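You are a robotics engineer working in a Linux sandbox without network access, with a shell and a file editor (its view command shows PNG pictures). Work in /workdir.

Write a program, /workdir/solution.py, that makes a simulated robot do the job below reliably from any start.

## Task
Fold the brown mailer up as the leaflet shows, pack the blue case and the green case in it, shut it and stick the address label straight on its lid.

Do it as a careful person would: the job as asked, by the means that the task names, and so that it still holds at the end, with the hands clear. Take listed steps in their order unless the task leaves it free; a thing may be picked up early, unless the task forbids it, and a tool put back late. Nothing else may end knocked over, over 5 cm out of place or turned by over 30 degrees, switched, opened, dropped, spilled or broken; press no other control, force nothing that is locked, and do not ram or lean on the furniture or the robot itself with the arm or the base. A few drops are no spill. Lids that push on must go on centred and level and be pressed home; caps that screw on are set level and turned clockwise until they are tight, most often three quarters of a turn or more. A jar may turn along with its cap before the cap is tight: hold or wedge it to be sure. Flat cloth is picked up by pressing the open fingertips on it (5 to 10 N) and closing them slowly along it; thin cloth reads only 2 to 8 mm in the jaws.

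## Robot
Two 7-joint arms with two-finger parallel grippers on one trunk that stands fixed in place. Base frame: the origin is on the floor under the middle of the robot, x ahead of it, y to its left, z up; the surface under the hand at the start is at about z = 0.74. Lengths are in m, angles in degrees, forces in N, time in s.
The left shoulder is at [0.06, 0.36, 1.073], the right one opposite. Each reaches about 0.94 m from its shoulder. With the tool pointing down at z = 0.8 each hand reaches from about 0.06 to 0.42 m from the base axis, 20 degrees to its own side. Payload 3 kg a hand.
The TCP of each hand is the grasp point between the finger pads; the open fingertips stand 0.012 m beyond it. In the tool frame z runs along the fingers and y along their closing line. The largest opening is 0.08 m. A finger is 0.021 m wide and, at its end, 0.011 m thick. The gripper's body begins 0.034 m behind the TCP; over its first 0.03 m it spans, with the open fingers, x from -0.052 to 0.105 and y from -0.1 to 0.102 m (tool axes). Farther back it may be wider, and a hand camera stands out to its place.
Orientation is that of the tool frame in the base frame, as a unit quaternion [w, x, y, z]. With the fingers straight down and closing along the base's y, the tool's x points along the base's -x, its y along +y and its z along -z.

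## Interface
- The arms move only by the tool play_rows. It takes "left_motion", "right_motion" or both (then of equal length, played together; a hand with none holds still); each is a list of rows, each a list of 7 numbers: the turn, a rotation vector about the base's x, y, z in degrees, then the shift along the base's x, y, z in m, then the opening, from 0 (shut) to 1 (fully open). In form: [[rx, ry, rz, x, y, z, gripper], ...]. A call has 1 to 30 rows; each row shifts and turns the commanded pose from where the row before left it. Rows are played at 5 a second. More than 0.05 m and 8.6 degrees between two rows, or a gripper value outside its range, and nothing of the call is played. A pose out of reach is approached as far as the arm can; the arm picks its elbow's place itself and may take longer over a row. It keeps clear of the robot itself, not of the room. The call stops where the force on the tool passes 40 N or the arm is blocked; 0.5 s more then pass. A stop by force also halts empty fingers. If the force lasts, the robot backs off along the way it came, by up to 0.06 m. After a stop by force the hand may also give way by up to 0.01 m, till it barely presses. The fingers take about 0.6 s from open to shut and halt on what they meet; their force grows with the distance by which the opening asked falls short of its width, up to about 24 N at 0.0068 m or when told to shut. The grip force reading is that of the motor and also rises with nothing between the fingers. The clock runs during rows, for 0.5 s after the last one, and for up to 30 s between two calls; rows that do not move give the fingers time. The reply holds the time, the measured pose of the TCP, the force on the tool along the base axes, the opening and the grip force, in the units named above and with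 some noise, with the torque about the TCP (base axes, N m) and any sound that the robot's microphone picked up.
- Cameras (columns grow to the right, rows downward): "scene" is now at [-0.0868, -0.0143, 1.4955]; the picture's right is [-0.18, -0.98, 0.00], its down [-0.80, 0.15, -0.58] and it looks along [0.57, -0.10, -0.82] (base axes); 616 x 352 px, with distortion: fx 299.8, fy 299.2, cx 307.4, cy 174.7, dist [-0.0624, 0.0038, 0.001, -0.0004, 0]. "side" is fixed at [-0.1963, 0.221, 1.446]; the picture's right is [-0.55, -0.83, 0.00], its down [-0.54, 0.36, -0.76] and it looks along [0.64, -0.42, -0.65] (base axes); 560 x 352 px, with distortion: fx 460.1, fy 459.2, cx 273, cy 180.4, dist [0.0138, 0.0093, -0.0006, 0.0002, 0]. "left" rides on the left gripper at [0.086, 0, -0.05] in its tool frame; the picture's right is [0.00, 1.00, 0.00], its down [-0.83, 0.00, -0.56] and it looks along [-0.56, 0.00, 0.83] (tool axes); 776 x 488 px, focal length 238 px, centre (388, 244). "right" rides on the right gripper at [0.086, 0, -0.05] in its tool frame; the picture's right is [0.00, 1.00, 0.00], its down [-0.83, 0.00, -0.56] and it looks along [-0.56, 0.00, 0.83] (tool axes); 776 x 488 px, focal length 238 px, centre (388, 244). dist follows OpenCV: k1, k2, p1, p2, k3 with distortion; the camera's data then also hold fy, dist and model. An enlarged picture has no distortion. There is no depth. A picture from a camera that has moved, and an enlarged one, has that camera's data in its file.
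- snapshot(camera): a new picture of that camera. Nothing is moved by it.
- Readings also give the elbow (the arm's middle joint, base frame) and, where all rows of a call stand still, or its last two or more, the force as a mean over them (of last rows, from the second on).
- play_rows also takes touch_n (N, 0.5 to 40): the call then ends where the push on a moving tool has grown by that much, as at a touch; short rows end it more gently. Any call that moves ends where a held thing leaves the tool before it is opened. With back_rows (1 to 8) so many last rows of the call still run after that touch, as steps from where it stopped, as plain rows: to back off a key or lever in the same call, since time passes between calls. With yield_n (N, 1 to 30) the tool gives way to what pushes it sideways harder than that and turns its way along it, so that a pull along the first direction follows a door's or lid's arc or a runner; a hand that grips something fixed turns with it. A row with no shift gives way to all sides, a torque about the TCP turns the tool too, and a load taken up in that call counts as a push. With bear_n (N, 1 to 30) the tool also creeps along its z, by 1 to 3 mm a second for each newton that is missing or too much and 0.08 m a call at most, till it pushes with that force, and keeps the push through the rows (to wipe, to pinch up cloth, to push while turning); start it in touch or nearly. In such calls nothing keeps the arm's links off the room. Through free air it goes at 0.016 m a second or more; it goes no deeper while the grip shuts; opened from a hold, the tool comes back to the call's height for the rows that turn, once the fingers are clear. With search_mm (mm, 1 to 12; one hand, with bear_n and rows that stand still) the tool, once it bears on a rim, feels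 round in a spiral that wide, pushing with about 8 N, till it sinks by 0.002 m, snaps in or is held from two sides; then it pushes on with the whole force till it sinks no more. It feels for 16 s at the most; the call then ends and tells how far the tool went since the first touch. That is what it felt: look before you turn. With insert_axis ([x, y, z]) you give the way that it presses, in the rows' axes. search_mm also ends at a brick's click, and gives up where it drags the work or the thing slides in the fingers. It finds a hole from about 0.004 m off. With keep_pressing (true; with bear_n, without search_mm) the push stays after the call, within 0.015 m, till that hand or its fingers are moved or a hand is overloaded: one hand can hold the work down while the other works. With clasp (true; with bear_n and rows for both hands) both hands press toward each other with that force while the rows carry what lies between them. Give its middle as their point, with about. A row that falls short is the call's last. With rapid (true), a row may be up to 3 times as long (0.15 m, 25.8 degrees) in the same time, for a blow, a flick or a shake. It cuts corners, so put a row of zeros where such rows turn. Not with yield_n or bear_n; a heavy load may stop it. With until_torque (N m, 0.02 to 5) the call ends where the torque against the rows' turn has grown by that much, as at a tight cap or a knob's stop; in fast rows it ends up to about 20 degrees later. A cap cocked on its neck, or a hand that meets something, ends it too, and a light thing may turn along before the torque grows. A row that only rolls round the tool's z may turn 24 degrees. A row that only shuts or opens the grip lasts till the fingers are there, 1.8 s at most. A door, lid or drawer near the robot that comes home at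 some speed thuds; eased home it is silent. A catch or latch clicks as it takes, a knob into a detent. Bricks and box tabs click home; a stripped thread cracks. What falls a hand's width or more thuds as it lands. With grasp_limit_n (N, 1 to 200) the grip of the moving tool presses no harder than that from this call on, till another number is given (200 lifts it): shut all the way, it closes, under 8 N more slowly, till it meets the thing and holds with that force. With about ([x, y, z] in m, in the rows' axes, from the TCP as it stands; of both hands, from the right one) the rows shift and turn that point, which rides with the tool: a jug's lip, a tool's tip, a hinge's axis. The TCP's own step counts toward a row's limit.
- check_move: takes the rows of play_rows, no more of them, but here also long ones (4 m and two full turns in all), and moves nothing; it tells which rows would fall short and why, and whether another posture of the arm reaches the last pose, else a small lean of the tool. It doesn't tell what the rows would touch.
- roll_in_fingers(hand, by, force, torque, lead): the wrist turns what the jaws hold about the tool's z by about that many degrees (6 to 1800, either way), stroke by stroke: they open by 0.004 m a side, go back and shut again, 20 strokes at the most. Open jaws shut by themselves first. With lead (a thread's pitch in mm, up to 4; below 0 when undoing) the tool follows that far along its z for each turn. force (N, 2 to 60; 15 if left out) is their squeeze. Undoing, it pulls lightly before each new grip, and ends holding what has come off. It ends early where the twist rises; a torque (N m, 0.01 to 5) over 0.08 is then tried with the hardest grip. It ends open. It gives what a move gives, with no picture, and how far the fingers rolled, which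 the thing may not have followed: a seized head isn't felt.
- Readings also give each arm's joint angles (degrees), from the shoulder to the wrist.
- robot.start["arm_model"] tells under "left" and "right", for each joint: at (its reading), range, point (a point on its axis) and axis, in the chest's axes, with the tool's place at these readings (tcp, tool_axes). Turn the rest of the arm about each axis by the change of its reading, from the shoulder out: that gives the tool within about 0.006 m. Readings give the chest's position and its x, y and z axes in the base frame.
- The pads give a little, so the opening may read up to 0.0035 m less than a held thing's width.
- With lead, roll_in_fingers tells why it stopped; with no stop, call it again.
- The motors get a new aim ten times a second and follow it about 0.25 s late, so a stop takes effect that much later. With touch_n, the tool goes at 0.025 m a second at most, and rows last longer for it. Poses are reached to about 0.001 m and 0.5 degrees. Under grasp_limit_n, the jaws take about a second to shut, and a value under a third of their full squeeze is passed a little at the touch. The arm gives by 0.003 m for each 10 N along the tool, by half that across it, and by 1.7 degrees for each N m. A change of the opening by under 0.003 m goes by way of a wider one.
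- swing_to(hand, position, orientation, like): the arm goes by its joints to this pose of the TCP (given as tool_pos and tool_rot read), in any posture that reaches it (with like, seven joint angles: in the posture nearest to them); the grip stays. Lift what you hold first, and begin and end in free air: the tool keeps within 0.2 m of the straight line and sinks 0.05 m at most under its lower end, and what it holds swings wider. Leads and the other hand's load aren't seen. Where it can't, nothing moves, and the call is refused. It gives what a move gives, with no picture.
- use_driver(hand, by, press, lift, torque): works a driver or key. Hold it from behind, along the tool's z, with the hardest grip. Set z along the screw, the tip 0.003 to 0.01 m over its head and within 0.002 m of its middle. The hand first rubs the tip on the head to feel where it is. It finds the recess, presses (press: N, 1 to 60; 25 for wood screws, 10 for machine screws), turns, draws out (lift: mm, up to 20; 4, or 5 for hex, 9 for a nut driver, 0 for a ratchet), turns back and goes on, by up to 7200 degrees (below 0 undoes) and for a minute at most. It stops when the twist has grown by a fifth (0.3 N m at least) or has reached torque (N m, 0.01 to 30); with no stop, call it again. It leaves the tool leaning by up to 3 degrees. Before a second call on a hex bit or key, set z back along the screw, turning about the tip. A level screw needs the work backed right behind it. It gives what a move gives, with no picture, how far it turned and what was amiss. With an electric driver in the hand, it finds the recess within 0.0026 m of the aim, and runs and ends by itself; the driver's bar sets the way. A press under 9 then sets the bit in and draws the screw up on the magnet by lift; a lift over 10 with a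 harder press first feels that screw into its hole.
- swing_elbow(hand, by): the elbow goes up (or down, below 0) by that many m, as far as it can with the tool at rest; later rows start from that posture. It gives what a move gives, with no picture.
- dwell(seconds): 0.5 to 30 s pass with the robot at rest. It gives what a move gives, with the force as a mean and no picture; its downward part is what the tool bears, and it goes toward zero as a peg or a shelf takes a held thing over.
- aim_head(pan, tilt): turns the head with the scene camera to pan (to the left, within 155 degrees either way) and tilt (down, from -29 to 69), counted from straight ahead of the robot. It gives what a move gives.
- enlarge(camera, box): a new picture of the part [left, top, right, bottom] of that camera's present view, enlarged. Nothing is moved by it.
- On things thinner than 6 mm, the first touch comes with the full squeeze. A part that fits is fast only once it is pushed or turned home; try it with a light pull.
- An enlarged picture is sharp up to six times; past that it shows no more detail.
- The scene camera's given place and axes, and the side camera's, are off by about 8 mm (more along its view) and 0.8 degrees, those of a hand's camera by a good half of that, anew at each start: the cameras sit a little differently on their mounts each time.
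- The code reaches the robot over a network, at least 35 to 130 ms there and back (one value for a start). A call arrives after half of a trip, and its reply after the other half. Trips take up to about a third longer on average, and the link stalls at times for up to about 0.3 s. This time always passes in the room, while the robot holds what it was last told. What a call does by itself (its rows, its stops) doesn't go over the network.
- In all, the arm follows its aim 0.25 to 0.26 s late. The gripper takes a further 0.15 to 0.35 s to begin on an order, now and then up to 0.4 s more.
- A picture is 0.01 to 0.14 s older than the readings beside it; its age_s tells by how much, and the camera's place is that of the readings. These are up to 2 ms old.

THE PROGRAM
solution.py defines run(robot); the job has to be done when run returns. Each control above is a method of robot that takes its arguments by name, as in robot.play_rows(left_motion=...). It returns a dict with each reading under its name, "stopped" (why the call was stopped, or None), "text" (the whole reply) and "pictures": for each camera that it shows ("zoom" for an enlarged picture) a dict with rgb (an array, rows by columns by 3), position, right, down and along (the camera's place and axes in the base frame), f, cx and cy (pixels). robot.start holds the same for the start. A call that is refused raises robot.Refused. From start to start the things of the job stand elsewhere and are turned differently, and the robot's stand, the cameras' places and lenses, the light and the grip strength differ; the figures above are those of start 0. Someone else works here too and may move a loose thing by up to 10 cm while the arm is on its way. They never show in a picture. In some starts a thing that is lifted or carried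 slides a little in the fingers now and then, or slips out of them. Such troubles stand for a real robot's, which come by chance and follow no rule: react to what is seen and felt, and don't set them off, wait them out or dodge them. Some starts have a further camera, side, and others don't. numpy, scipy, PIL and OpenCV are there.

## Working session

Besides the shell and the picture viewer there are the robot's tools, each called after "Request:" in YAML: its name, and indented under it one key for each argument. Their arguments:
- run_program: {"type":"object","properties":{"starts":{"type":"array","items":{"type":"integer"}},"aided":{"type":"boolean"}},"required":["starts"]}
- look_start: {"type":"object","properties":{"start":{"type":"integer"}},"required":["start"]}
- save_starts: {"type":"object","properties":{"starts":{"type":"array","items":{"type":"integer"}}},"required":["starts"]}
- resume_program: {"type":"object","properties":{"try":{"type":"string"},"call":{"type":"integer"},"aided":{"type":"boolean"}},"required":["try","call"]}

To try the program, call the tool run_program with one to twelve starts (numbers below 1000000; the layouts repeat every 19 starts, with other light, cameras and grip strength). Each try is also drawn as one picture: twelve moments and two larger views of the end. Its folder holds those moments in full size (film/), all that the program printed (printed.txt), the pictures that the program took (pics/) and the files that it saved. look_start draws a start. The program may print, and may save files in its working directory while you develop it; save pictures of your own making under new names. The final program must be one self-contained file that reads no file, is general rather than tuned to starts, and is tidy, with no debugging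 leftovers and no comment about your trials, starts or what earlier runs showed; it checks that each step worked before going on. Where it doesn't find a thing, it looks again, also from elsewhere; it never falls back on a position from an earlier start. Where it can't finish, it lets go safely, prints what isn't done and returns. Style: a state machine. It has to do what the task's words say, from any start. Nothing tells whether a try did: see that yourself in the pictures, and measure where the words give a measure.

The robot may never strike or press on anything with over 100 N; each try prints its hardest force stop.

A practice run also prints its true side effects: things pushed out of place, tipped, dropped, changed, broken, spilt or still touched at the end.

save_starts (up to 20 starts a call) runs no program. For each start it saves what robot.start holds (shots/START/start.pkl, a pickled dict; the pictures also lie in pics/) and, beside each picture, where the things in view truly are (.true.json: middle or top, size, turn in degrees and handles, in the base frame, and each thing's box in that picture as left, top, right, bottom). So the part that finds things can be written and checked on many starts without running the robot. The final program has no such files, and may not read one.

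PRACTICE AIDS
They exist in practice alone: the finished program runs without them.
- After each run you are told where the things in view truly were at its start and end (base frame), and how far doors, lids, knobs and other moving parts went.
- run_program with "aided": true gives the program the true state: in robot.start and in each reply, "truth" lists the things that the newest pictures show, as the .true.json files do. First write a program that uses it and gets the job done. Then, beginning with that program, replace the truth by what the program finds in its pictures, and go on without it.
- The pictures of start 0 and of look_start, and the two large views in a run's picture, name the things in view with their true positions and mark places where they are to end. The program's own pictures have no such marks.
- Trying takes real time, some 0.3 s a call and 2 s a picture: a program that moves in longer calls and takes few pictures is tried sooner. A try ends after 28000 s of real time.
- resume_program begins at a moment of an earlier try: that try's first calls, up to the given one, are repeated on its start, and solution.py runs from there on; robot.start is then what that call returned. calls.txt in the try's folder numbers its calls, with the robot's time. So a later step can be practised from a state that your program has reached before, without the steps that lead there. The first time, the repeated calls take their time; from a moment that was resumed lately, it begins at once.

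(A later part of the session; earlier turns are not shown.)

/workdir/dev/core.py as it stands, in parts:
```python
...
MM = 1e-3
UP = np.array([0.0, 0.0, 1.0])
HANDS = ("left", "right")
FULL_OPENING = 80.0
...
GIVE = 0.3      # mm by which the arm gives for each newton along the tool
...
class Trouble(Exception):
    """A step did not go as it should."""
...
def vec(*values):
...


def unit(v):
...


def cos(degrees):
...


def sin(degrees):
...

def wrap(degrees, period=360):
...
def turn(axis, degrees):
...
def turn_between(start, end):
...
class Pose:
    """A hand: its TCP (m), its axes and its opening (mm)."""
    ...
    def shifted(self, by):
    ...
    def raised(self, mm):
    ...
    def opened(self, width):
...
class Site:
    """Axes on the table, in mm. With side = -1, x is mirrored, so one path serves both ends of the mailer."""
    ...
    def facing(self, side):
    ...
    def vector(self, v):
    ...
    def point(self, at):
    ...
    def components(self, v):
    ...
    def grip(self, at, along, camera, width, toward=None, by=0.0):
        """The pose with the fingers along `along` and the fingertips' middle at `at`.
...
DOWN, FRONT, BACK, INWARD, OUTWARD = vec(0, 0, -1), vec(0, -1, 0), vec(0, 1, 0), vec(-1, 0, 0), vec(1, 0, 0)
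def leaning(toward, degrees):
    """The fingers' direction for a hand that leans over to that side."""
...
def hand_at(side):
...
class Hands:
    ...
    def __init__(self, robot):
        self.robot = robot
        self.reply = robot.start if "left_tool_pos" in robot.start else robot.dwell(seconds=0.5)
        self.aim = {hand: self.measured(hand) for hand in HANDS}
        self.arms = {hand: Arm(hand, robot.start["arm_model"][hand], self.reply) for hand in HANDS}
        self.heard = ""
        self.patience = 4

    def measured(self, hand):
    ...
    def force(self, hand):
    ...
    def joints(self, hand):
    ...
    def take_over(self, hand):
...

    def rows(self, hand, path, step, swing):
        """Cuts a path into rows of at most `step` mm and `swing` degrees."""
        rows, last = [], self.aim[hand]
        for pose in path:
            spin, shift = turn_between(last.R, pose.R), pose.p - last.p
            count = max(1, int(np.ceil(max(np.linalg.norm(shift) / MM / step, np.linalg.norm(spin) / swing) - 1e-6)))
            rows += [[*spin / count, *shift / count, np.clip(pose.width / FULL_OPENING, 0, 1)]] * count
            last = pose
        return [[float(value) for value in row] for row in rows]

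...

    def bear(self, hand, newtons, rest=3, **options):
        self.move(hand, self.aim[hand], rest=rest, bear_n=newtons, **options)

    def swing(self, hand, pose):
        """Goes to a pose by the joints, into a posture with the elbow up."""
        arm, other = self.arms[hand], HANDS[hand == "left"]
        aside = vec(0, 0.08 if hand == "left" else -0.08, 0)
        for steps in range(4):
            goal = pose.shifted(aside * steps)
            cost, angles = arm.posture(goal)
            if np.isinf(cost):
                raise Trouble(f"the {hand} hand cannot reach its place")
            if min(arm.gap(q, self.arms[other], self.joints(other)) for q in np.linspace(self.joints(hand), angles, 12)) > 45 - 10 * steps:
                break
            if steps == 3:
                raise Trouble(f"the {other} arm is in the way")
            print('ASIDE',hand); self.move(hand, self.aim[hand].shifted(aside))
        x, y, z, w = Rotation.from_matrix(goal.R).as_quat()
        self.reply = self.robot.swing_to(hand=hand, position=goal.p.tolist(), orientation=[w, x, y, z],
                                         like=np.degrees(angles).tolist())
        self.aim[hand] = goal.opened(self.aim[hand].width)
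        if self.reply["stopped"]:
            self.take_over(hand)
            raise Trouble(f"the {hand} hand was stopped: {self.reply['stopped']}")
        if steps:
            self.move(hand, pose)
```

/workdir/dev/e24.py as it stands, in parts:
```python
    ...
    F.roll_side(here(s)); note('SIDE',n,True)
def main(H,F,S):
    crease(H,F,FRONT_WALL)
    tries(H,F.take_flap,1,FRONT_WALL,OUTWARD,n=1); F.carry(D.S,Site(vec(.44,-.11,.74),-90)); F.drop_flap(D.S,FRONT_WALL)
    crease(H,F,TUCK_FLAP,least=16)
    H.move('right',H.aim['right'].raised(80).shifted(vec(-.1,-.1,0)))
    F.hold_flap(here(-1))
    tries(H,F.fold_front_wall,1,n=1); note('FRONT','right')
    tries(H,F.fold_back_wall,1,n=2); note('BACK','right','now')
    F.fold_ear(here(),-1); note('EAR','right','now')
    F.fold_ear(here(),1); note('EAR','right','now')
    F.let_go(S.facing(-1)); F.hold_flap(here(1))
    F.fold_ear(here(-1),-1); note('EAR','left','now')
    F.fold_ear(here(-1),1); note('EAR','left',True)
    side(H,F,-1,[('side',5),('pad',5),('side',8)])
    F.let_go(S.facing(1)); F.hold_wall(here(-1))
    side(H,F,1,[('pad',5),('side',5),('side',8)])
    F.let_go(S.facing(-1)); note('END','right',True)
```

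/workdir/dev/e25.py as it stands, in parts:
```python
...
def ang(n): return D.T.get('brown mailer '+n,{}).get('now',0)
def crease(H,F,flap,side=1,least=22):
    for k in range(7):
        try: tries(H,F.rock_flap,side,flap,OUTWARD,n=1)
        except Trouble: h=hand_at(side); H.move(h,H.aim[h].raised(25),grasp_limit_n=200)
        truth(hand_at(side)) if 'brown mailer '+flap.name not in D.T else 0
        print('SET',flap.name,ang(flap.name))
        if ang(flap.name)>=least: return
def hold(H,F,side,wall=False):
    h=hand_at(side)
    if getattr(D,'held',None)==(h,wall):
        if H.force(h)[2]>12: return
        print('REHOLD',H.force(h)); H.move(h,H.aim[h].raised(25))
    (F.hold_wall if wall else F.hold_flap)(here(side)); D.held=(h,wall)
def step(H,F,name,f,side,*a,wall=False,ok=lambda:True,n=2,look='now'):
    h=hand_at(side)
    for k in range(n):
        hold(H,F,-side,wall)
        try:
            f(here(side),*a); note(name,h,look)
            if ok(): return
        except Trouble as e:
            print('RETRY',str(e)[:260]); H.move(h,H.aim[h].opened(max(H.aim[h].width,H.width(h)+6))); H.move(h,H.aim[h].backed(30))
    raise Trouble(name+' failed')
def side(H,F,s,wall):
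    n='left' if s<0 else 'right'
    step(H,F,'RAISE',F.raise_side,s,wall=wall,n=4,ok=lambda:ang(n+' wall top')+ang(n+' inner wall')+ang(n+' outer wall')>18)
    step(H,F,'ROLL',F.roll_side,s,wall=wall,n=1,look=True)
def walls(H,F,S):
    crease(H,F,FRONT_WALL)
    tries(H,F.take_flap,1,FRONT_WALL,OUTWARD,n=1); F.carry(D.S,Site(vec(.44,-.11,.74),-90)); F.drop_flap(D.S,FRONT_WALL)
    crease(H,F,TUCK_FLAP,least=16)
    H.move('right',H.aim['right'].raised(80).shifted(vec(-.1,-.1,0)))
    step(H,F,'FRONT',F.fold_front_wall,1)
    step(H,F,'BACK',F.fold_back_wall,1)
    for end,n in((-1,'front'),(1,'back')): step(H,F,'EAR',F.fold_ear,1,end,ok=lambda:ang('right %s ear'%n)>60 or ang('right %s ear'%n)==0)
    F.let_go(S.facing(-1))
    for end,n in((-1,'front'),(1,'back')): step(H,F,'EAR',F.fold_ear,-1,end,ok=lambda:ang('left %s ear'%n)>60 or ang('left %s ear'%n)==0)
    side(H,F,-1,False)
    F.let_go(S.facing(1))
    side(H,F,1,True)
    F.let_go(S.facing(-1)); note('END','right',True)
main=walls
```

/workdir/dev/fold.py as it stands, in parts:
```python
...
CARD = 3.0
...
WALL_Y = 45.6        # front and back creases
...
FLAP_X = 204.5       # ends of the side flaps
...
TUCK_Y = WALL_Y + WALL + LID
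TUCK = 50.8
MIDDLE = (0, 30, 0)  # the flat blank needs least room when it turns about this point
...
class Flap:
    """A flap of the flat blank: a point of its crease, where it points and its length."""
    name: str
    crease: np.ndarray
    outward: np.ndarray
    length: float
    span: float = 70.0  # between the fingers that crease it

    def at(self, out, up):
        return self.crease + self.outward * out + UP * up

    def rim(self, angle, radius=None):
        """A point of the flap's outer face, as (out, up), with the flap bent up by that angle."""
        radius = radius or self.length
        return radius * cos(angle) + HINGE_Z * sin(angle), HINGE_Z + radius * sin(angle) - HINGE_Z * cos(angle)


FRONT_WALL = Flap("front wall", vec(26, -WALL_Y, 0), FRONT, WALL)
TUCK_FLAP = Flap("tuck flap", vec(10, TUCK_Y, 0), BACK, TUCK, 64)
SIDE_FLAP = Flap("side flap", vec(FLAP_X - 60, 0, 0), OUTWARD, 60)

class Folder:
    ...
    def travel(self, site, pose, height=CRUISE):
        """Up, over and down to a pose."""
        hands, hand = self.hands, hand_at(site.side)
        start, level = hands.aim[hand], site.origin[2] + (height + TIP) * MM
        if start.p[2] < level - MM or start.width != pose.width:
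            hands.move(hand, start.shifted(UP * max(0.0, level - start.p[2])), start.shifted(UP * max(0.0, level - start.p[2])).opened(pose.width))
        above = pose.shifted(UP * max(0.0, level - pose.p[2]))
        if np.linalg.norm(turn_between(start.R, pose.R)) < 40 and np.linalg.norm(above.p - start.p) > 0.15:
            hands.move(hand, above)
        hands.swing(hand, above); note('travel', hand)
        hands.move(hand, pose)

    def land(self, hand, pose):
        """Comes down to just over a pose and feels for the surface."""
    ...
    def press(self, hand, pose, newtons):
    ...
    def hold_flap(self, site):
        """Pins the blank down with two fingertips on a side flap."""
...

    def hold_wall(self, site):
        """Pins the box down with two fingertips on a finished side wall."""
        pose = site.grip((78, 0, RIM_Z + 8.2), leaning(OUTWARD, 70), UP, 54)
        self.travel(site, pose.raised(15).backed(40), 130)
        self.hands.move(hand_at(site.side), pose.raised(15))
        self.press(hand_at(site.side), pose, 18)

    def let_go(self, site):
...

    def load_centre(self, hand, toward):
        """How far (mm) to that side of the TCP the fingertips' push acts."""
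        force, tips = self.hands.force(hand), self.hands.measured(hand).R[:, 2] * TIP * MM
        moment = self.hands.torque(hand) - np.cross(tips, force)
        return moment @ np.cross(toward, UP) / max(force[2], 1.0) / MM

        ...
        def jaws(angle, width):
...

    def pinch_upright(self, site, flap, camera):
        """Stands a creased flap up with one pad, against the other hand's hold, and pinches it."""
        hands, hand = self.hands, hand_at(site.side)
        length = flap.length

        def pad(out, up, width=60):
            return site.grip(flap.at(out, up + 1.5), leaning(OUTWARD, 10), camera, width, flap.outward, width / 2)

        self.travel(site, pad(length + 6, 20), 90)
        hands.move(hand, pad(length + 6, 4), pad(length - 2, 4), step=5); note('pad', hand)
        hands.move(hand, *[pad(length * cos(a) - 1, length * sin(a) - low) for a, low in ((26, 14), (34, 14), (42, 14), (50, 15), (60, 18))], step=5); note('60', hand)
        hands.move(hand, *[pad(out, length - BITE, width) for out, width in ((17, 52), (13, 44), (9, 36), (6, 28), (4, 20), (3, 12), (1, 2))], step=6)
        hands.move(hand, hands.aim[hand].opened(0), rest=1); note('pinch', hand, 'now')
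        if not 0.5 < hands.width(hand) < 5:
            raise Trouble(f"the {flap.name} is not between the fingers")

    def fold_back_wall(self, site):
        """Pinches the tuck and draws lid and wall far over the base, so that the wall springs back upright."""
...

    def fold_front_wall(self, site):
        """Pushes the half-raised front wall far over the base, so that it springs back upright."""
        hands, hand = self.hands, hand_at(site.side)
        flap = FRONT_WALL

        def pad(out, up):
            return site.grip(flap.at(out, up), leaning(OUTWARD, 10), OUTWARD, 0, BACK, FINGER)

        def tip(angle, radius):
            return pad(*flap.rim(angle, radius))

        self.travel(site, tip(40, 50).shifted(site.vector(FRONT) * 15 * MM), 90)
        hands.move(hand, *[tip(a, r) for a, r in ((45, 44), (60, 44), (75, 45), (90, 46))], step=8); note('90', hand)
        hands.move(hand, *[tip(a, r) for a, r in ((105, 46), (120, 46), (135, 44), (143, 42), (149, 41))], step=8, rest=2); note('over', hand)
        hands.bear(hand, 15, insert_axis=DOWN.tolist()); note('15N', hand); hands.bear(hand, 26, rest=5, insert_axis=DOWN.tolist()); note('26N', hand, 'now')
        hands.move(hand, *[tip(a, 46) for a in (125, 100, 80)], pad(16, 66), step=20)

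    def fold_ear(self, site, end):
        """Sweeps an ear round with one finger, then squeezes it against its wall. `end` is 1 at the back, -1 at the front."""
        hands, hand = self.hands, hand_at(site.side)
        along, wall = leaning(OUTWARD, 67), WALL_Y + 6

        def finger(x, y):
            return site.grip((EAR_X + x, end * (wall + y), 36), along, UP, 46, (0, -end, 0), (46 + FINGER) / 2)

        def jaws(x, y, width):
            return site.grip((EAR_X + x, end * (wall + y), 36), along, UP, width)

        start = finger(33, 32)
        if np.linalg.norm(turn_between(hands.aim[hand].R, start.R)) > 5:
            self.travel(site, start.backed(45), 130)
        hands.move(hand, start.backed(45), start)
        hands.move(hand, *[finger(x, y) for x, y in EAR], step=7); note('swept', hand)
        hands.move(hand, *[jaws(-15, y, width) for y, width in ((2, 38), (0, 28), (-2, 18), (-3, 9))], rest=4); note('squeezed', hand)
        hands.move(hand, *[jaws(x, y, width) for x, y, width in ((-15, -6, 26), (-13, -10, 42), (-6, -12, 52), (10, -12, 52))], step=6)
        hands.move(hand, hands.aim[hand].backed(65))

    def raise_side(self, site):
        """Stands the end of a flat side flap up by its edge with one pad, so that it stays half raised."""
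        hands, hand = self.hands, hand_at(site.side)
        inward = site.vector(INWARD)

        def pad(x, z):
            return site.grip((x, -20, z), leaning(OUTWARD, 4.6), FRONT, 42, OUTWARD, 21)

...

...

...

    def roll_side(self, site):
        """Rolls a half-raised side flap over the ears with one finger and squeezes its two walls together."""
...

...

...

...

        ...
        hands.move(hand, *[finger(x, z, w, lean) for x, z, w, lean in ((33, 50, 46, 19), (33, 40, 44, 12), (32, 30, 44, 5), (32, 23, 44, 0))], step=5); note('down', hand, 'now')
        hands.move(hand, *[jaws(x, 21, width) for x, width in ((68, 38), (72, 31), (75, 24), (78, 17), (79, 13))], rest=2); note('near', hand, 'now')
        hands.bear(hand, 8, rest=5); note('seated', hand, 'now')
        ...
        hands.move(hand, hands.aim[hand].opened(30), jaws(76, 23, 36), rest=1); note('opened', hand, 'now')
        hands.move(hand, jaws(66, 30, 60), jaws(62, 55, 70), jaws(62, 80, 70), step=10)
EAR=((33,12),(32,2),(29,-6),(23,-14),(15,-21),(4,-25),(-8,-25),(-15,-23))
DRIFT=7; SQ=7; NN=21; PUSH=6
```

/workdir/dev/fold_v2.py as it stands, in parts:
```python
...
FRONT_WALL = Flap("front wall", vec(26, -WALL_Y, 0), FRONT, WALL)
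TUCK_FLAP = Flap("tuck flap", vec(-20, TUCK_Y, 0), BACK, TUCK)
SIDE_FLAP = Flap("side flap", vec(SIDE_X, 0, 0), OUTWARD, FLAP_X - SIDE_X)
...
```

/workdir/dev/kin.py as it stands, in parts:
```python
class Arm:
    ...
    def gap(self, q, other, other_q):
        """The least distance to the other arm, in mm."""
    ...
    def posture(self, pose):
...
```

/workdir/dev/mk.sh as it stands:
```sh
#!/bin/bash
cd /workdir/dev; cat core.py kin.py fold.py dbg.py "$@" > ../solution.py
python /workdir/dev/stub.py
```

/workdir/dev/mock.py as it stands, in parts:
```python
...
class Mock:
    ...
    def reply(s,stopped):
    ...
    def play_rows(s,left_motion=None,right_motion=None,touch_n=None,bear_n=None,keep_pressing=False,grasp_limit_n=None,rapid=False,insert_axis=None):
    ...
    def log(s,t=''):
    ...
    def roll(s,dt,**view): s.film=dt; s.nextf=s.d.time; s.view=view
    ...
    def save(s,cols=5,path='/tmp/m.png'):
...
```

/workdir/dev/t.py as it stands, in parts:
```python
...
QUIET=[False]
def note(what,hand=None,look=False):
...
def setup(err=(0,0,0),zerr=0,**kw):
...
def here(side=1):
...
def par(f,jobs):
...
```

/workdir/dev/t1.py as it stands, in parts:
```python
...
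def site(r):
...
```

```bash
cd /workdir/dev; cp fold.py fold_v3.py; python - <<'E'
s=open('core.py').read()
a=s.index('    def rows(self'); b=s.index('    def bear(self')
new='''    def steps(self, paths, step, swing):
        """Cuts the hands' paths into equally many steps of at most `step` mm and `swing` degrees."""
        poses = {hand: [self.aim[hand]] for hand in paths}
        for goals in zip(*paths.values()):
            legs = [(done, done[-1], goal, turn_between(done[-1].R, goal.R)) for done, goal in zip(poses.values(), goals)]
            size = max(max(np.linalg.norm(goal.p - last.p) / MM / step, np.linalg.norm(spin) / swing) for _, last, goal, spin in legs)
            count = max(1, int(np.ceil(size - 1e-6)))
            for done, last, goal, spin in legs:
                done += [Pose(last.p + (goal.p - last.p) * part, Rotation.from_rotvec(spin * part, degrees=True).as_matrix() @ last.R, goal.width)
                         for part in np.arange(1, count + 1) / count]
        return poses

    def play(self, paths, step=45, swing=8, rest=0, patience=4, **options):
        """Plays the hands' paths together. Returns why they were stopped, or None.

        Card that shifts in the fingers stops a call as if it had been dropped; `patience` is how often to go on then.
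        """
        poses = {hand: path + path[-1:] * rest for hand, path in self.steps(paths, step, swing).items()}
        for first in range(0, len(next(iter(poses.values()))) - 1, 30):
            parts = {hand: path[first:first + 31] for hand, path in poses.items()}
            rows = {hand + "_motion": [np.r_[turn_between(a.R, b.R), b.p - a.p, np.clip(b.width / FULL_OPENING, 0, 1)].tolist()
                                       for a, b in zip(part, part[1:])] for hand, part in parts.items()}
            self.reply = self.robot.play_rows(**rows, **options)
            self.heard += self.reply["text"]
            for hand, part in parts.items():
                self.aim[hand] = part[-1].shifted(self.aim[hand].p - part[0].p)
            stopped = self.reply["stopped"]
            if stopped or "out of reach" in self.reply["text"]:
                for hand in HANDS:
                    self.take_over(hand)
                row = re.search(r"in row (\\d+)", stopped or "")
                if row and "left the tool" in stopped and patience:
                    print('LEFT TOOL row',first+int(row[1]))
                    return self.play({hand: path[first + int(row[1]):] for hand, path in poses.items()}, patience=patience - 1, **options)
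                return stopped or "out of reach"
            for hand in paths if "bear_n" in options else ():
                aim = self.aim[hand]
                axis = vec(*options.get("insert_axis", aim.R[:, 2]))
                crept = (self.measured(hand).p - aim.p - GIVE * MM * self.force(hand)) @ axis
                self.aim[hand] = aim.shifted(axis * crept)
        return None

    def move_both(self, paths, **options):
        """Plays paths that have to run to their end."""
        stopped = self.play(paths, **options)
        if stopped:
            raise Trouble(f"the {' and '.join(paths)} hand was stopped: {stopped}")

    def move(self, hand, *path, **options):
        self.move_both({hand: path}, **options)

'''
s=s[:a]+new+s[b:]
s=s.replace("        self.patience = 4\n","")
open('core.py','w').write(s)

s=open('fold.py').read()
a=s.index('    def load_centre'); b=s.index('    def pinch_upright')
new='''    def drag(self, site, places, shift, by, newtons=8, pace=3):
        """Presses shut fingertips on the flat blank at these places, and shifts and turns them about its middle."""
        hands, middle = self.hands, site.point(MIDDLE)
        poses = {hand: Site(middle + place, 0).grip((0, 0, CARD), DOWN, vec(0, 1 if hand == "left" else -1, 0), 0) for hand, place in places.items()}
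        for hand, pose in poses.items():
            if np.linalg.norm(turn_between(hands.aim[hand].R, pose.R)) > 5:
                self.travel(site.facing(1 if hand == "right" else -1), pose.raised(40).shifted(pose.R[:, 0] * 60 * MM), 120)
        hands.move_both({hand: [pose.raised(40), pose.raised(16)] for hand, pose in poses.items()})
        hands.move_both({hand: [pose.raised(3)] for hand, pose in poses.items()}, step=4, rest=2)
        hands.move_both({hand: [hands.aim[hand]] for hand in places}, rest=5, bear_n=4)
        paths = {hand: [hands.aim[hand].shifted(shift * part + turn(UP, by * part) @ place - place) for part in np.linspace(0, 1, 9)] for hand, place in places.items()}
        stopped = hands.play(paths, step=pace, bear_n=newtons); [note('dragged', hand) for hand in places]; stopped and print(stopped[:70])
        hands.move_both({hand: [hands.aim[hand].raised(40)] for hand in places})

    def raise_flap(self, site, flap, camera, newtons):
        """Stands a flat flap up by its edge with one pad, so that it stays half raised."""
        hands, hand = self.hands, hand_at(site.side)
        inward, length = site.vector(-flap.outward), flap.length
        pose = site.grip(flap.at(length + 7, 1), leaning(flap.outward, 3.6), camera, 60, flap.outward, 30)
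        self.travel(site, pose.raised(17), 110)
        self.land(hand, pose)
        push = dict(bear_n=newtons, insert_axis=inward.tolist())
        hands.move(hand, hands.aim[hand].raised(GIVE * hands.force(hand)[2] + 0.3), rest=1)
        hands.bear(hand, 3, rest=7, insert_axis=inward.tolist())
        hands.bear(hand, 4, insert_axis=DOWN.tolist())
        hands.move(hand, hands.aim[hand], rest=4, **push); note('met', hand)
        start = hands.aim[hand]

        def arc(angle, beyond=0.0):
            radius = length + beyond
            return start.raised(radius * sin(angle)).shifted(inward * (length - radius * cos(angle)) * MM)

        hands.move(hand, *[arc(angle) for angle in (0.5, 1.2, 2.2, 3.5, 5, 7, 9, 11, 13, 16)], **push); note('lifted', hand, 'now')
        if (hands.aim[hand].p - start.p) @ inward > 9 * MM:
            raise Trouble(f"the {flap.name} slipped off the finger")
        hands.move(hand, *[arc(*stage) for stage in ((22, 0), (30, -0.5), (38, -1), (46, -1.5), (54, -2), (62, -2), (72, -2.5), (86, -3))], step=6); note('86', hand, 'now')
        hands.move(hand, arc(70, 2), arc(55, 10), arc(55, 10).raised(15), step=20)

'''
s=s[:a]+new+s[b:]
a=s.index('    def raise_side'); b=s.index('    def roll_side')
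s=s[:a]+s[b:]
s=s.replace('''    def hold_wall(self''','''    def hold_base(self, site):
        """Pins the flat blank down with two fingertips on its base."""
        pose = site.grip((50, 5, CARD + 4.4), leaning(OUTWARD, 30), OUTWARD, 60)
        self.travel(site, pose.raised(18), 110)
        self.press(hand_at(site.side), pose, 24)

    def hold_wall(self''')
s=s.replace('''    span: float = 70.0  # between the fingers that crease it
''','').replace('vec(26, -WALL_Y, 0), FRONT','vec(40, -WALL_Y, 0), FRONT').replace('BACK, TUCK, 64)','BACK, TUCK)').replace('vec(FLAP_X - 60, 0, 0), OUTWARD','vec(FLAP_X - 60, -20, 0), OUTWARD')
a=s.index('    def fold_front_wall'); b=s.index('    def fold_ear')
new='''    def fold_front_wall(self, site):
        """Pushes the half-raised front wall far over the base, so that it springs back upright."""
        hands, hand = self.hands, hand_at(site.side)
        flap = FRONT_WALL

        def pad(out, up):
            return site.grip(flap.at(out, up) + FRONT * 9, leaning(FRONT, 8), FRONT, 16)

        def tip(angle, radius):
            return pad(*flap.rim(angle, radius))

        self.travel(site, tip(35, 50).shifted(site.vector(FRONT) * 20 * MM).raised(-10), 90)
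        hands.move(hand, *[tip(a, r) for a, r in ((35, 44), (45, 44), (60, 44), (75, 45), (90, 46))], step=8); note('90', hand)
        hands.move(hand, *[tip(a, r) for a, r in ((105, 46), (120, 46), (135, 44), (143, 42), (149, 41))], step=8, rest=2); note('over', hand)
        hands.bear(hand, 15, insert_axis=DOWN.tolist()); note('15N', hand); hands.bear(hand, 26, rest=5, insert_axis=DOWN.tolist()); note('26N', hand, 'now')
        hands.move(hand, *[tip(a, 46) for a in (125, 100, 80)], pad(16, 66), step=20)

'''
s=s[:a]+new+s[b:]
a=s.index("        hands.move(hand, *[jaws(x, 21, width)"); b=s.index("        hands.move(hand, jaws(66, 30, 60)")
new='''        hands.move(hand, *[jaws(x, 23, width) for x, width in ((68, 38), (72, 31), (75, 24), (78, 17), (79, 13))], rest=2); note('near', hand, 'now')
        hands.move(hand, hands.aim[hand].opened(0), rest=1, grasp_limit_n=3); note('light', hand, 'now')
        for n in (6, 14, 22, 30):
            hands.bear(hand, n, rest=6); note('seated', hand, 'now')
        hands.move(hand, hands.aim[hand].opened(0), rest=1, grasp_limit_n=200); note('shut', hand, 'now')
        hands.move(hand, hands.aim[hand].opened(30), jaws(76, 23, 36), rest=1); note('opened', hand, 'now')
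'''
s=s[:a]+new+s[b:]
s=s.replace("DRIFT=7; SQ=7; NN=21; PUSH=6\n","LEAN=10\n")
open('fold.py','w').write(s)
E
cat > t9.py <<'E'
exec(open('/workdir/dev/t.py').read())
def f(err,n,film=False):
    r,H,F=setup(err); QUIET[0]=not film
    F.hold_base(here(-1)); r.touch={}; r.hi[:]=0
    F.raise_flap(here(),FRONT_WALL,OUTWARD,n); r.log('fw')
    F.raise_flap(here(),TUCK_FLAP,OUTWARD,n); r.log('tuck')
    F.let_go(here(-1)); F.hold_flap(here(-1))
    F.fold_back_wall(here()); r.log('bw')
    if film: r.roll(.7,az=-90,el=0,size=.4,at=(.5,0,.85)); 
    F.fold_front_wall(here()); r.log('fw')
    if r.frames: r.frames=r.frames[:18]; r.save(6)
par(f,eval(sys.argv[1]))
E
time python t9.py "[((0,0,0),8,True),((2,3,0),10)]"
```

```text
((0, 0, 0), 8, True) ASIDE right
lifted     t=25 fw=15 | at 1.3 0.1 z-0.0 yaw0.7 tilt0  | Lfin-base:6 Lfin-bw:3 Rfin-table:3 Rpad-fw:8
86         t=29 fw=14(43) | at 1.7 0.1 z-0.0 yaw0.7 tilt0  | Lfin-base:8 Rpad-fw:8 Lfin-bw:7 Lbod-lfe:4
fw         t=30 fw=14 | at 1.7 0.1 z-0.0 yaw0.7 tilt0  | Lfin-base:6 Lfin-bw:3
ASIDE right
ASIDE right
lifted     t=49 fw=14 tuck=14 | at 0.2 0.3 z0.0 yaw0.5 tilt0  | Lfin-base:6 Lfin-bw:4 Rfin-table:3 Rpad-tuck:8
86         t=52 fw=14 tuck=86 | at 0.0 0.3 z-0.0 yaw0.4 tilt0  | Lfin-base:6 Lfin-bw:4 Rpad-tuck:8 Rfin-tuck:7
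tuck       t=53 fw=14 tuck=39(86) | at 0.0 0.3 z0.0 yaw0.4 tilt0  | Lfin-base:6 Lfin-bw:4 Rfin-tuck:6
pinch      t=73 fw=14 tuck=88 | at -0.7 0.4 z0.1 yaw0.2 tilt0  | Lfin-base:5 Lfin-bw:3 Lfin-lwt:12 Rpad-tuck:9
bw         t=85 fw=14 bw=74(138) lid=9(31) tuck=-14(88) | at -1.5 -0.0 z0.1 yaw-0.1 tilt0  | Rpad-tuck:14 Lfin-lwt:12
ASIDE right
26N        t=97 fw=14 bw=74 lid=10 tuck=-14 | at -1.6 0.0 z0.0 yaw-0.1 tilt0  | Lfin-lwt:15 Rfin-base:7
fw         t=99 fw=14 bw=74 lid=10 tuck=-14 | at -1.6 0.0 z0.1 yaw-0.1 tilt0  | Rfin-base:6 Lfin-lwt:12
((2, 3, 0), 10) ASIDE right
fw         t=30 fw=14(43) | at 2.5 0.2 z-0.0 yaw0.9 tilt0  | Lfin-base:7 Lfin-bw:7 Rfin-table:3 Rpad-fw:10 Rfin-fw:0 Lbod-lfe:5
ASIDE right
ASIDE right
tuck       t=53 fw=14 tuck=38(84) | at 0.2 0.3 z0.0 yaw0.6 tilt0  | Lfin-base:6 Lfin-bw:4 Rfin-table:4 Rpad-tuck:10 Rfin-tuck:8
bw         t=84 fw=14 bw=71(137) lid=11(34) tuck=-18(88) lw=-0(12) | at -0.6 -0.2 z0.0 yaw0.3 tilt0  | Lfin-base:5 Lfin-bw:3 Lfin-lwt:13 Rpad-tuck:13 Lblo-lw:4
ASIDE right
fw         t=99 fw=14 bw=72 lid=11 tuck=-18 | at -0.7 -0.2 z0.0 yaw0.3 tilt0  | Lfin-lwt:13 Rfin-base:7
real	1m34.264s
user	3m0.153s
sys	0m0.396s
```

View /tmp/m.png

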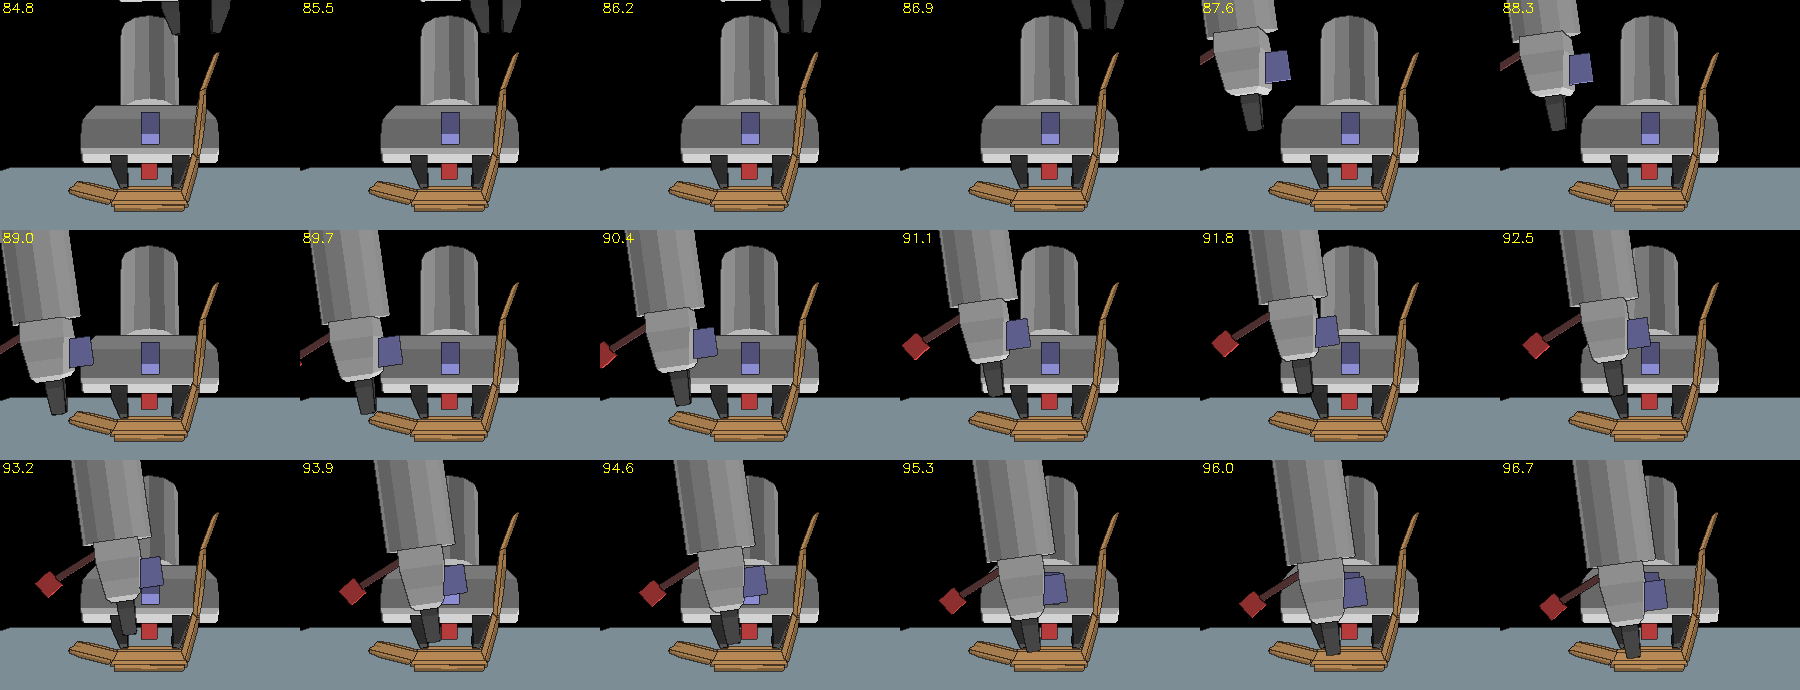

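```bash
cd /workdir/dev; python - <<'E'
s=open('fold.py').read()
s=s.replace("site.grip((50, 5, CARD + 4.4), leaning(OUTWARD, 30), OUTWARD, 60)","site.grip((52, 54, CARD + 4.4), leaning(OUTWARD, 30), OUTWARD, 64)")
s=s.replace("""        self.travel(site, tip(35, 50).shifted(site.vector(FRONT) * 20 * MM).raised(-10), 90)
        hands.move(hand, *[tip(a, r) for a, r in ((35, 44), (45, 44), (60, 44), (75, 45), (90, 46))], step=8)""","""        self.travel(site, pad(62, 22), 90)
        hands.move(hand, pad(58, 9), pad(50, 11), pad(44, 19), pad(36, 27), *[tip(a, r) for a, r in ((55, 44), (65, 44), (77, 45), (90, 46))], step=8)""")
s=s.replace("vec(10, TUCK_Y, 0), BACK","vec(22, TUCK_Y, 0), BACK").replace("vec(40, -WALL_Y, 0)","vec(32, -WALL_Y, 0)")
s=s.replace("flap.at(out, up) + FRONT * 9, leaning(FRONT, 8), FRONT, 16)","flap.at(out, up) + FRONT * 9, leaning(FRONT, 8), FRONT, 10)")
s=s.replace("""        if np.linalg.norm(turn_between(start.R, pose.R)) < 40 and np.linalg.norm(above.p - start.p) > 0.15:
            hands.move(hand, above)
""","")
open('fold.py','w').write(s)
s=open('core.py').read()
a=s.index("        arm, other = self.arms[hand], HANDS"); b=s.index("        x, y, z, w = Rotation.from_matrix(goal.R)")
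s=s[:a]+'''        arm, other = self.arms[hand], HANDS[hand == "left"]
        aside = vec(0, 0.07 if hand == "left" else -0.07, 0)
        for steps in range(4):
            goal = pose.shifted(aside * steps)
            cost, angles = arm.posture(goal)
            if np.isinf(cost):
                raise Trouble(f"the {hand} hand cannot reach its place")

            def clear(start):
                return min(arm.gap(q, self.arms[other], self.joints(other)) for q in np.linspace(start, angles, 12)) > 50 - 8 * steps

            if not clear(angles):
                continue
            if not clear(self.joints(hand)):
                print('STRAIGHT',hand,steps); self.move(hand, Pose(goal.p, self.aim[hand].R, self.aim[hand].width))
            if clear(self.joints(hand)):
                break
        else:
            raise Trouble(f"the {other} arm is in the way")
        steps and print('ASIDE',hand,steps)
'''+s[b:]
open('core.py','w').write(s)
E
time python t9.py "[((0,0,0),8,True),((2,3,0),10)]"
```

```text
((0, 0, 0), 8, True) ASIDE right 1
lifted     t=24 fw=15 | at 1.2 -0.0 z0.0 yaw0.5 tilt0  | Lfin-base:8 Lfin-bw:7 Rfin-table:3 Rpad-fw:8
86         t=28 fw=86 lfe=-2 | at 1.3 -0.0 z0.0 yaw0.5 tilt0  | Lfin-base:7 Rpad-fw:9 Lfin-bw:6 Rfin-fw:9 Lbod-lfe:0
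fw         t=29 fw=39(86) | at 1.3 -0.0 z-0.1 yaw0.5 tilt0  | Lfin-base:7 Rfin-fw:6 Lbod-lfe:0 Lfin-bw:7
STRAIGHT right 1
ASIDE right 2
lifted     t=46 fw=39 tuck=14 | at -0.2 0.6 z0.1 yaw0.1 tilt0  | Lfin-base:8 Lfin-bw:7 Rfin-table:3 Rpad-tuck:8
86         t=49 fw=39 tuck=86 | at -0.4 0.7 z0.1 yaw0.1 tilt0  | Lfin-base:7 Lfin-bw:7 Rpad-tuck:8 Rfin-tuck:7
tuck       t=51 fw=39 tuck=38(86) | at -0.4 0.7 z0.1 yaw0.1 tilt0  | Lfin-base:7 Lfin-bw:7 Rfin-tuck:6
pinch      t=70 fw=39 tuck=88 | at -1.0 0.8 z0.0 yaw-0.1 tilt0  | Lfin-base:6 Lfin-bw:6 Lfin-lwt:12 Rpad-tuck:9 Rfin-tuck:1
bw         t=82 fw=39 bw=74(138) lid=9(31) tuck=-14(88) | at -2.1 0.3 z0.1 yaw-0.5 tilt0  | Rpad-tuck:14 Lfin-lwt:12
STRAIGHT right 0
ASIDE right 1
26N        t=96 fw=146 bw=74 lid=10 tuck=-14 rfe=-12(0) lfe=-12(0) | at 5.9 -0.8 z0.0 yaw2.4 tilt0  | Lfin-lwt:13 Rfin-fw:19 Lfin-liw:9
fw         t=98 fw=82(146) bw=74 lid=10 tuck=-14 | at 7.8 -0.9 z0.1 yaw3.1 tilt0  | Rfin-fw:18 Lfin-lwt:13 Lfin-liw:11
((2, 3, 0), 10) ASIDE right 1
fw         t=29 fw=40(87) | at 2.0 -0.0 z-0.0 yaw0.7 tilt0  | Lfin-base:8 Lfin-bw:7 Rfin-table:3 Rpad-fw:10 Rfin-fw:8
STRAIGHT right 1
ASIDE right 2
tuck       t=51 fw=40 tuck=37(83) | at -0.6 0.7 z0.0 yaw0.2 tilt0  | Lfin-base:8 Lfin-bw:8 Rfin-table:4 Rpad-tuck:10 Rfin-tuck:7
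bw         t=81 fw=40 bw=71(136) lid=11(35) tuck=-19(88) lw=-0(11) | at -1.4 0.2 z0.0 yaw-0.1 tilt0  | Lfin-base:6 Lfin-bw:6 Lfin-lwt:13 Rpad-tuck:13 Lblo-lw:2
STRAIGHT right 0
ASIDE right 1
fw         t=96 fw=81(145) bw=71 lid=12 tuck=-19 | at 15.5 -1.5 z0.0 yaw5.9 tilt0  | Lfin-lwt:14 Rfin-fw:19 Lfin-liw:11
real	1m28.658s
user	2m49.164s
sys	0m0.362s
```

View /tmp/m.png

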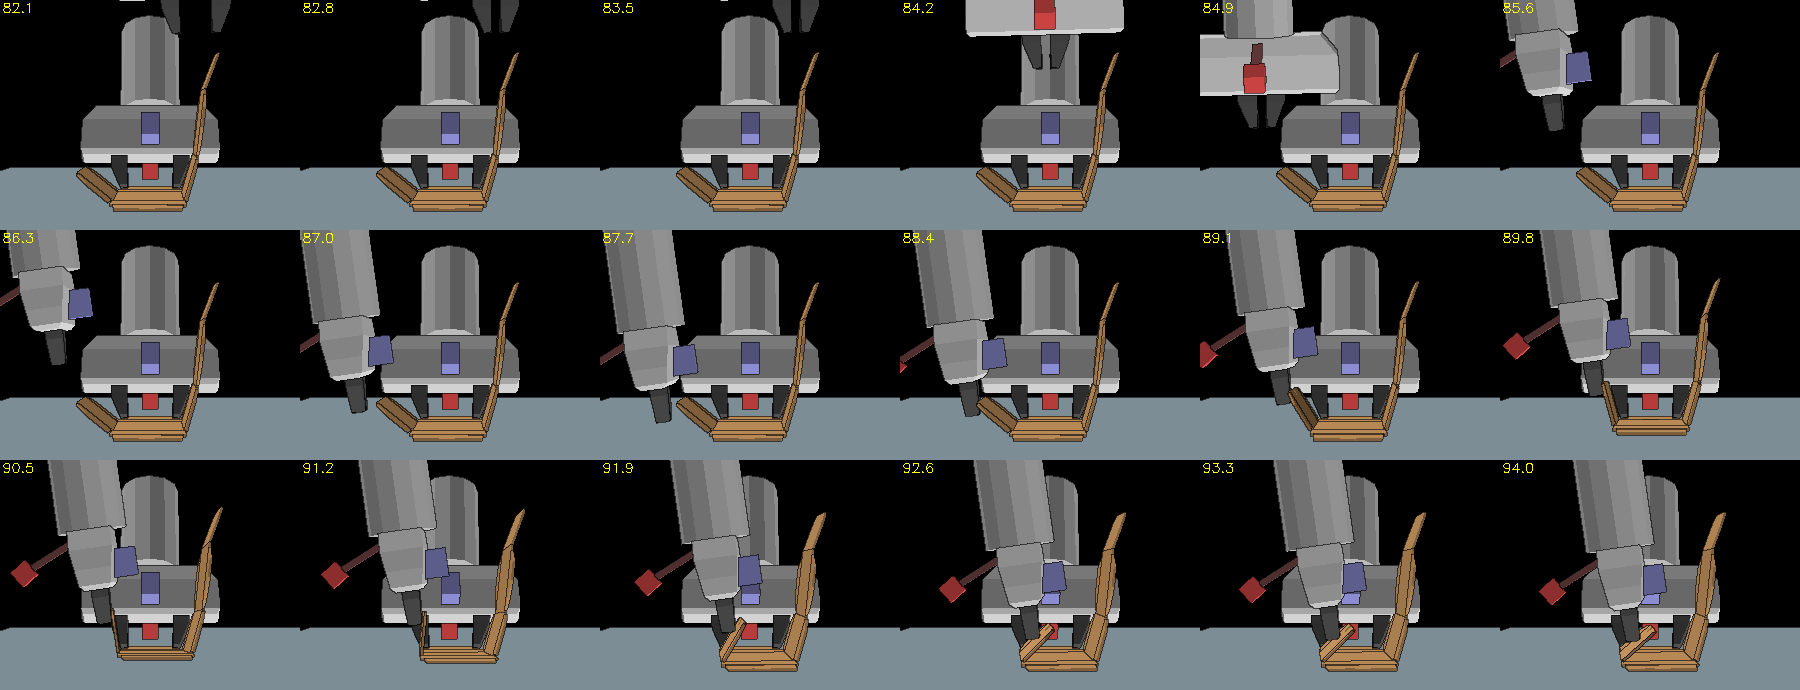

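```bash
cd /workdir/dev; python - <<'E'
s=open('fold.py').read()
s=s.replace("pad(58, 9), pad(50, 11), pad(44, 19), pad(36, 27), *[tip(a, r) for a, r in ((55, 44), (65, 44), (77, 45), (90, 46))]","pad(58, 10), pad(50, 13), pad(44, 21), pad(36, 28), pad(26, 35), pad(14, 40), tip(90, 42)")
s=s.replace("((105, 46), (120, 46), (135, 44), (143, 42), (149, 41))","((105, 42), (120, 42), (135, 41), (143, 40), (149, 39))")
s=s.replace("[tip(a, 46) for a in (125, 100, 80)]","[tip(a, 43) for a in (135, 120, 100, 80)]")
open('fold.py','w').write(s)
E
cat > t10.py <<'E'
exec(open('/workdir/dev/t.py').read())
def f(err,a):
    r,H,F=setup(err,sets=dict(fw=a,bw=74,lid=10,tuck=-14)); QUIET[0]=True
    F.hold_flap(here(-1)); r.touch={}
    F.fold_front_wall(here()); r.log('fw')
par(f,[((0,0,0),40),((2,3,0),40),((0,-3,0),30),((0,0,0),24)])
E
python t10.py
python - <<'E'
s=open('/workdir/dev/e25.py').read()
a=s.index('def crease'); b=s.index('def hold(')
s=s[:a]+s[b:s.index('def side(')]
s=s.replace("def hold(H,F,side,wall=False)","def hold(H,F,side,wall='flap')").replace("(F.hold_wall if wall else F.hold_flap)(here(side))","getattr(F,'hold_'+wall)(here(side))").replace("*a,wall=False,","*a,wall='flap',")
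s+='''def side(H,F,s,wall):
    n='left' if s<0 else 'right'
    step(H,F,'RAISE',F.raise_flap,s,SIDE_FLAP,FRONT,6,wall=wall,n=4,ok=lambda:ang(n+' wall top')+ang(n+' inner wall')+ang(n+' outer wall')>18)
    step(H,F,'ROLL',F.roll_side,s,wall=wall,n=1,look=True)
def move_case(H,F,c,yaw,to,yaw2):
    S=Site(vec(*c,.74),wrap(yaw,180),-1); cam=S.components(vec(-1,1,0)); cam=vec(np.sign(cam[0]),0,0)
    p=S.grip((0,0,4),DOWN,cam,80); F.travel(S,p.raised(30),100); H.move('left',p,step=10); H.move('left',p.opened(0),rest=2); note('case','left')
    q=Site(vec(*to,.74),yaw2,-1).grip((0,0,5),DOWN,cam,0); H.move('left',p.opened(0).raised(35),q.raised(35),q.raised(15),patience=0,step=25); H.move('left',q,step=5); H.move('left',q.opened(80)); H.move('left',q.opened(80).raised(100))
def arrange(H,F,goal,trials):
    for k in range(9):
        S=here(); d=goal.point(MIDDLE)-S.point(MIDDLE); a=wrap(goal.yaw-S.yaw); n,pace=trials[k%len(trials)]
        if np.linalg.norm(d)<.015 and abs(a)<5: break
        if np.linalg.norm(d)>.06: by=0; shift=d/.75; F.drag(S,{'right':-unit(d)*.03},shift,0,n,pace)
        else:
            by=np.clip(a/.75,-80,80); u=turn(UP,-by/2)@vec(0,.105,0); shift=d/.75
            F.drag(S,{'left':u,'right':-u},shift,by,n,pace)
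        T=here(); print('DRAG',n,pace,'hand',shift*1000,by,'card',(T.point(MIDDLE)-S.point(MIDDLE))*1000,wrap(T.yaw-S.yaw),'t',H.reply['clock'])
def walls(H,F,S):
    step(H,F,'RAISE',F.raise_flap,1,FRONT_WALL,OUTWARD,8,wall='base',n=4,ok=lambda:ang('front wall')>24)
    step(H,F,'RAISE',F.raise_flap,1,TUCK_FLAP,OUTWARD,8,wall='base',n=4,ok=lambda:ang('tuck flap')>18)
    F.let_go(S.facing(-1))
    step(H,F,'BACK',F.fold_back_wall,1)
    step(H,F,'FRONT',F.fold_front_wall,1)
    for end,n in((-1,'front'),(1,'back')): step(H,F,'EAR',F.fold_ear,1,end,ok=lambda:ang('right %s ear'%n)>60 or ang('right %s ear'%n)==0)
    F.let_go(S.facing(-1))
    for end,n in((-1,'front'),(1,'back')): step(H,F,'EAR',F.fold_ear,-1,end,ok=lambda:ang('left %s ear'%n)>60 or ang('left %s ear'%n)==0)
    side(H,F,-1,'flap')
    F.let_go(S.facing(1))
    side(H,F,1,'wall')
    F.let_go(S.facing(-1)); note('END','right',True)
'''
open('/workdir/dev/pipe.py','w').write(s)
open('/workdir/dev/e26.py','w').write('''def main(H,F,S):
    move_case(H,F,(.479,.205),64,(.71,.2),90)
    arrange(H,F,Site(vec(.46,-.05,.74),-90),[(8,3),(8,3),(16,5),(12,8),(8,5),(16,3)])
    H.move_both({h:[H.aim[h].raised(60).shifted(vec(0,.1*s,0))] for h,s in(('left',1),('right',-1))})
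    walls(H,F,here())
''')
E
./mk.sh pipe.py e26.py
```

```text
((0, 0, 0), 40) fw         t=22 fw=83(147) bw=72 lid=10 tuck=-14(0) | at 6.5 -0.7 z0.1 yaw2.4 tilt0  | Lfin-lwt:13 Rfin-fw:15 Lfin-liw:3
((2, 3, 0), 40) fw         t=22 fw=84(148) bw=72 lid=10 tuck=-14(0) | at 6.2 -0.3 z0.0 yaw2.3 tilt0  | Lfin-lwt:12 Rfin-fw:15
((0, -3, 0), 30) fw         t=22 fw=83(147) bw=72 lid=10 tuck=-14(0) | at 5.0 0.1 z0.0 yaw1.7 tilt0  | Lfin-lwt:21 Rfin-fw:12
((0, 0, 0), 24) fw         t=22 fw=83(148) bw=72 lid=10 tuck=-14(0) | at 5.9 -0.1 z0.1 yaw2.1 tilt0  | Lfin-lwt:13 Rfin-fw:13
stub ok 133 ["TROUBLE RAISE failed ['']"]
```

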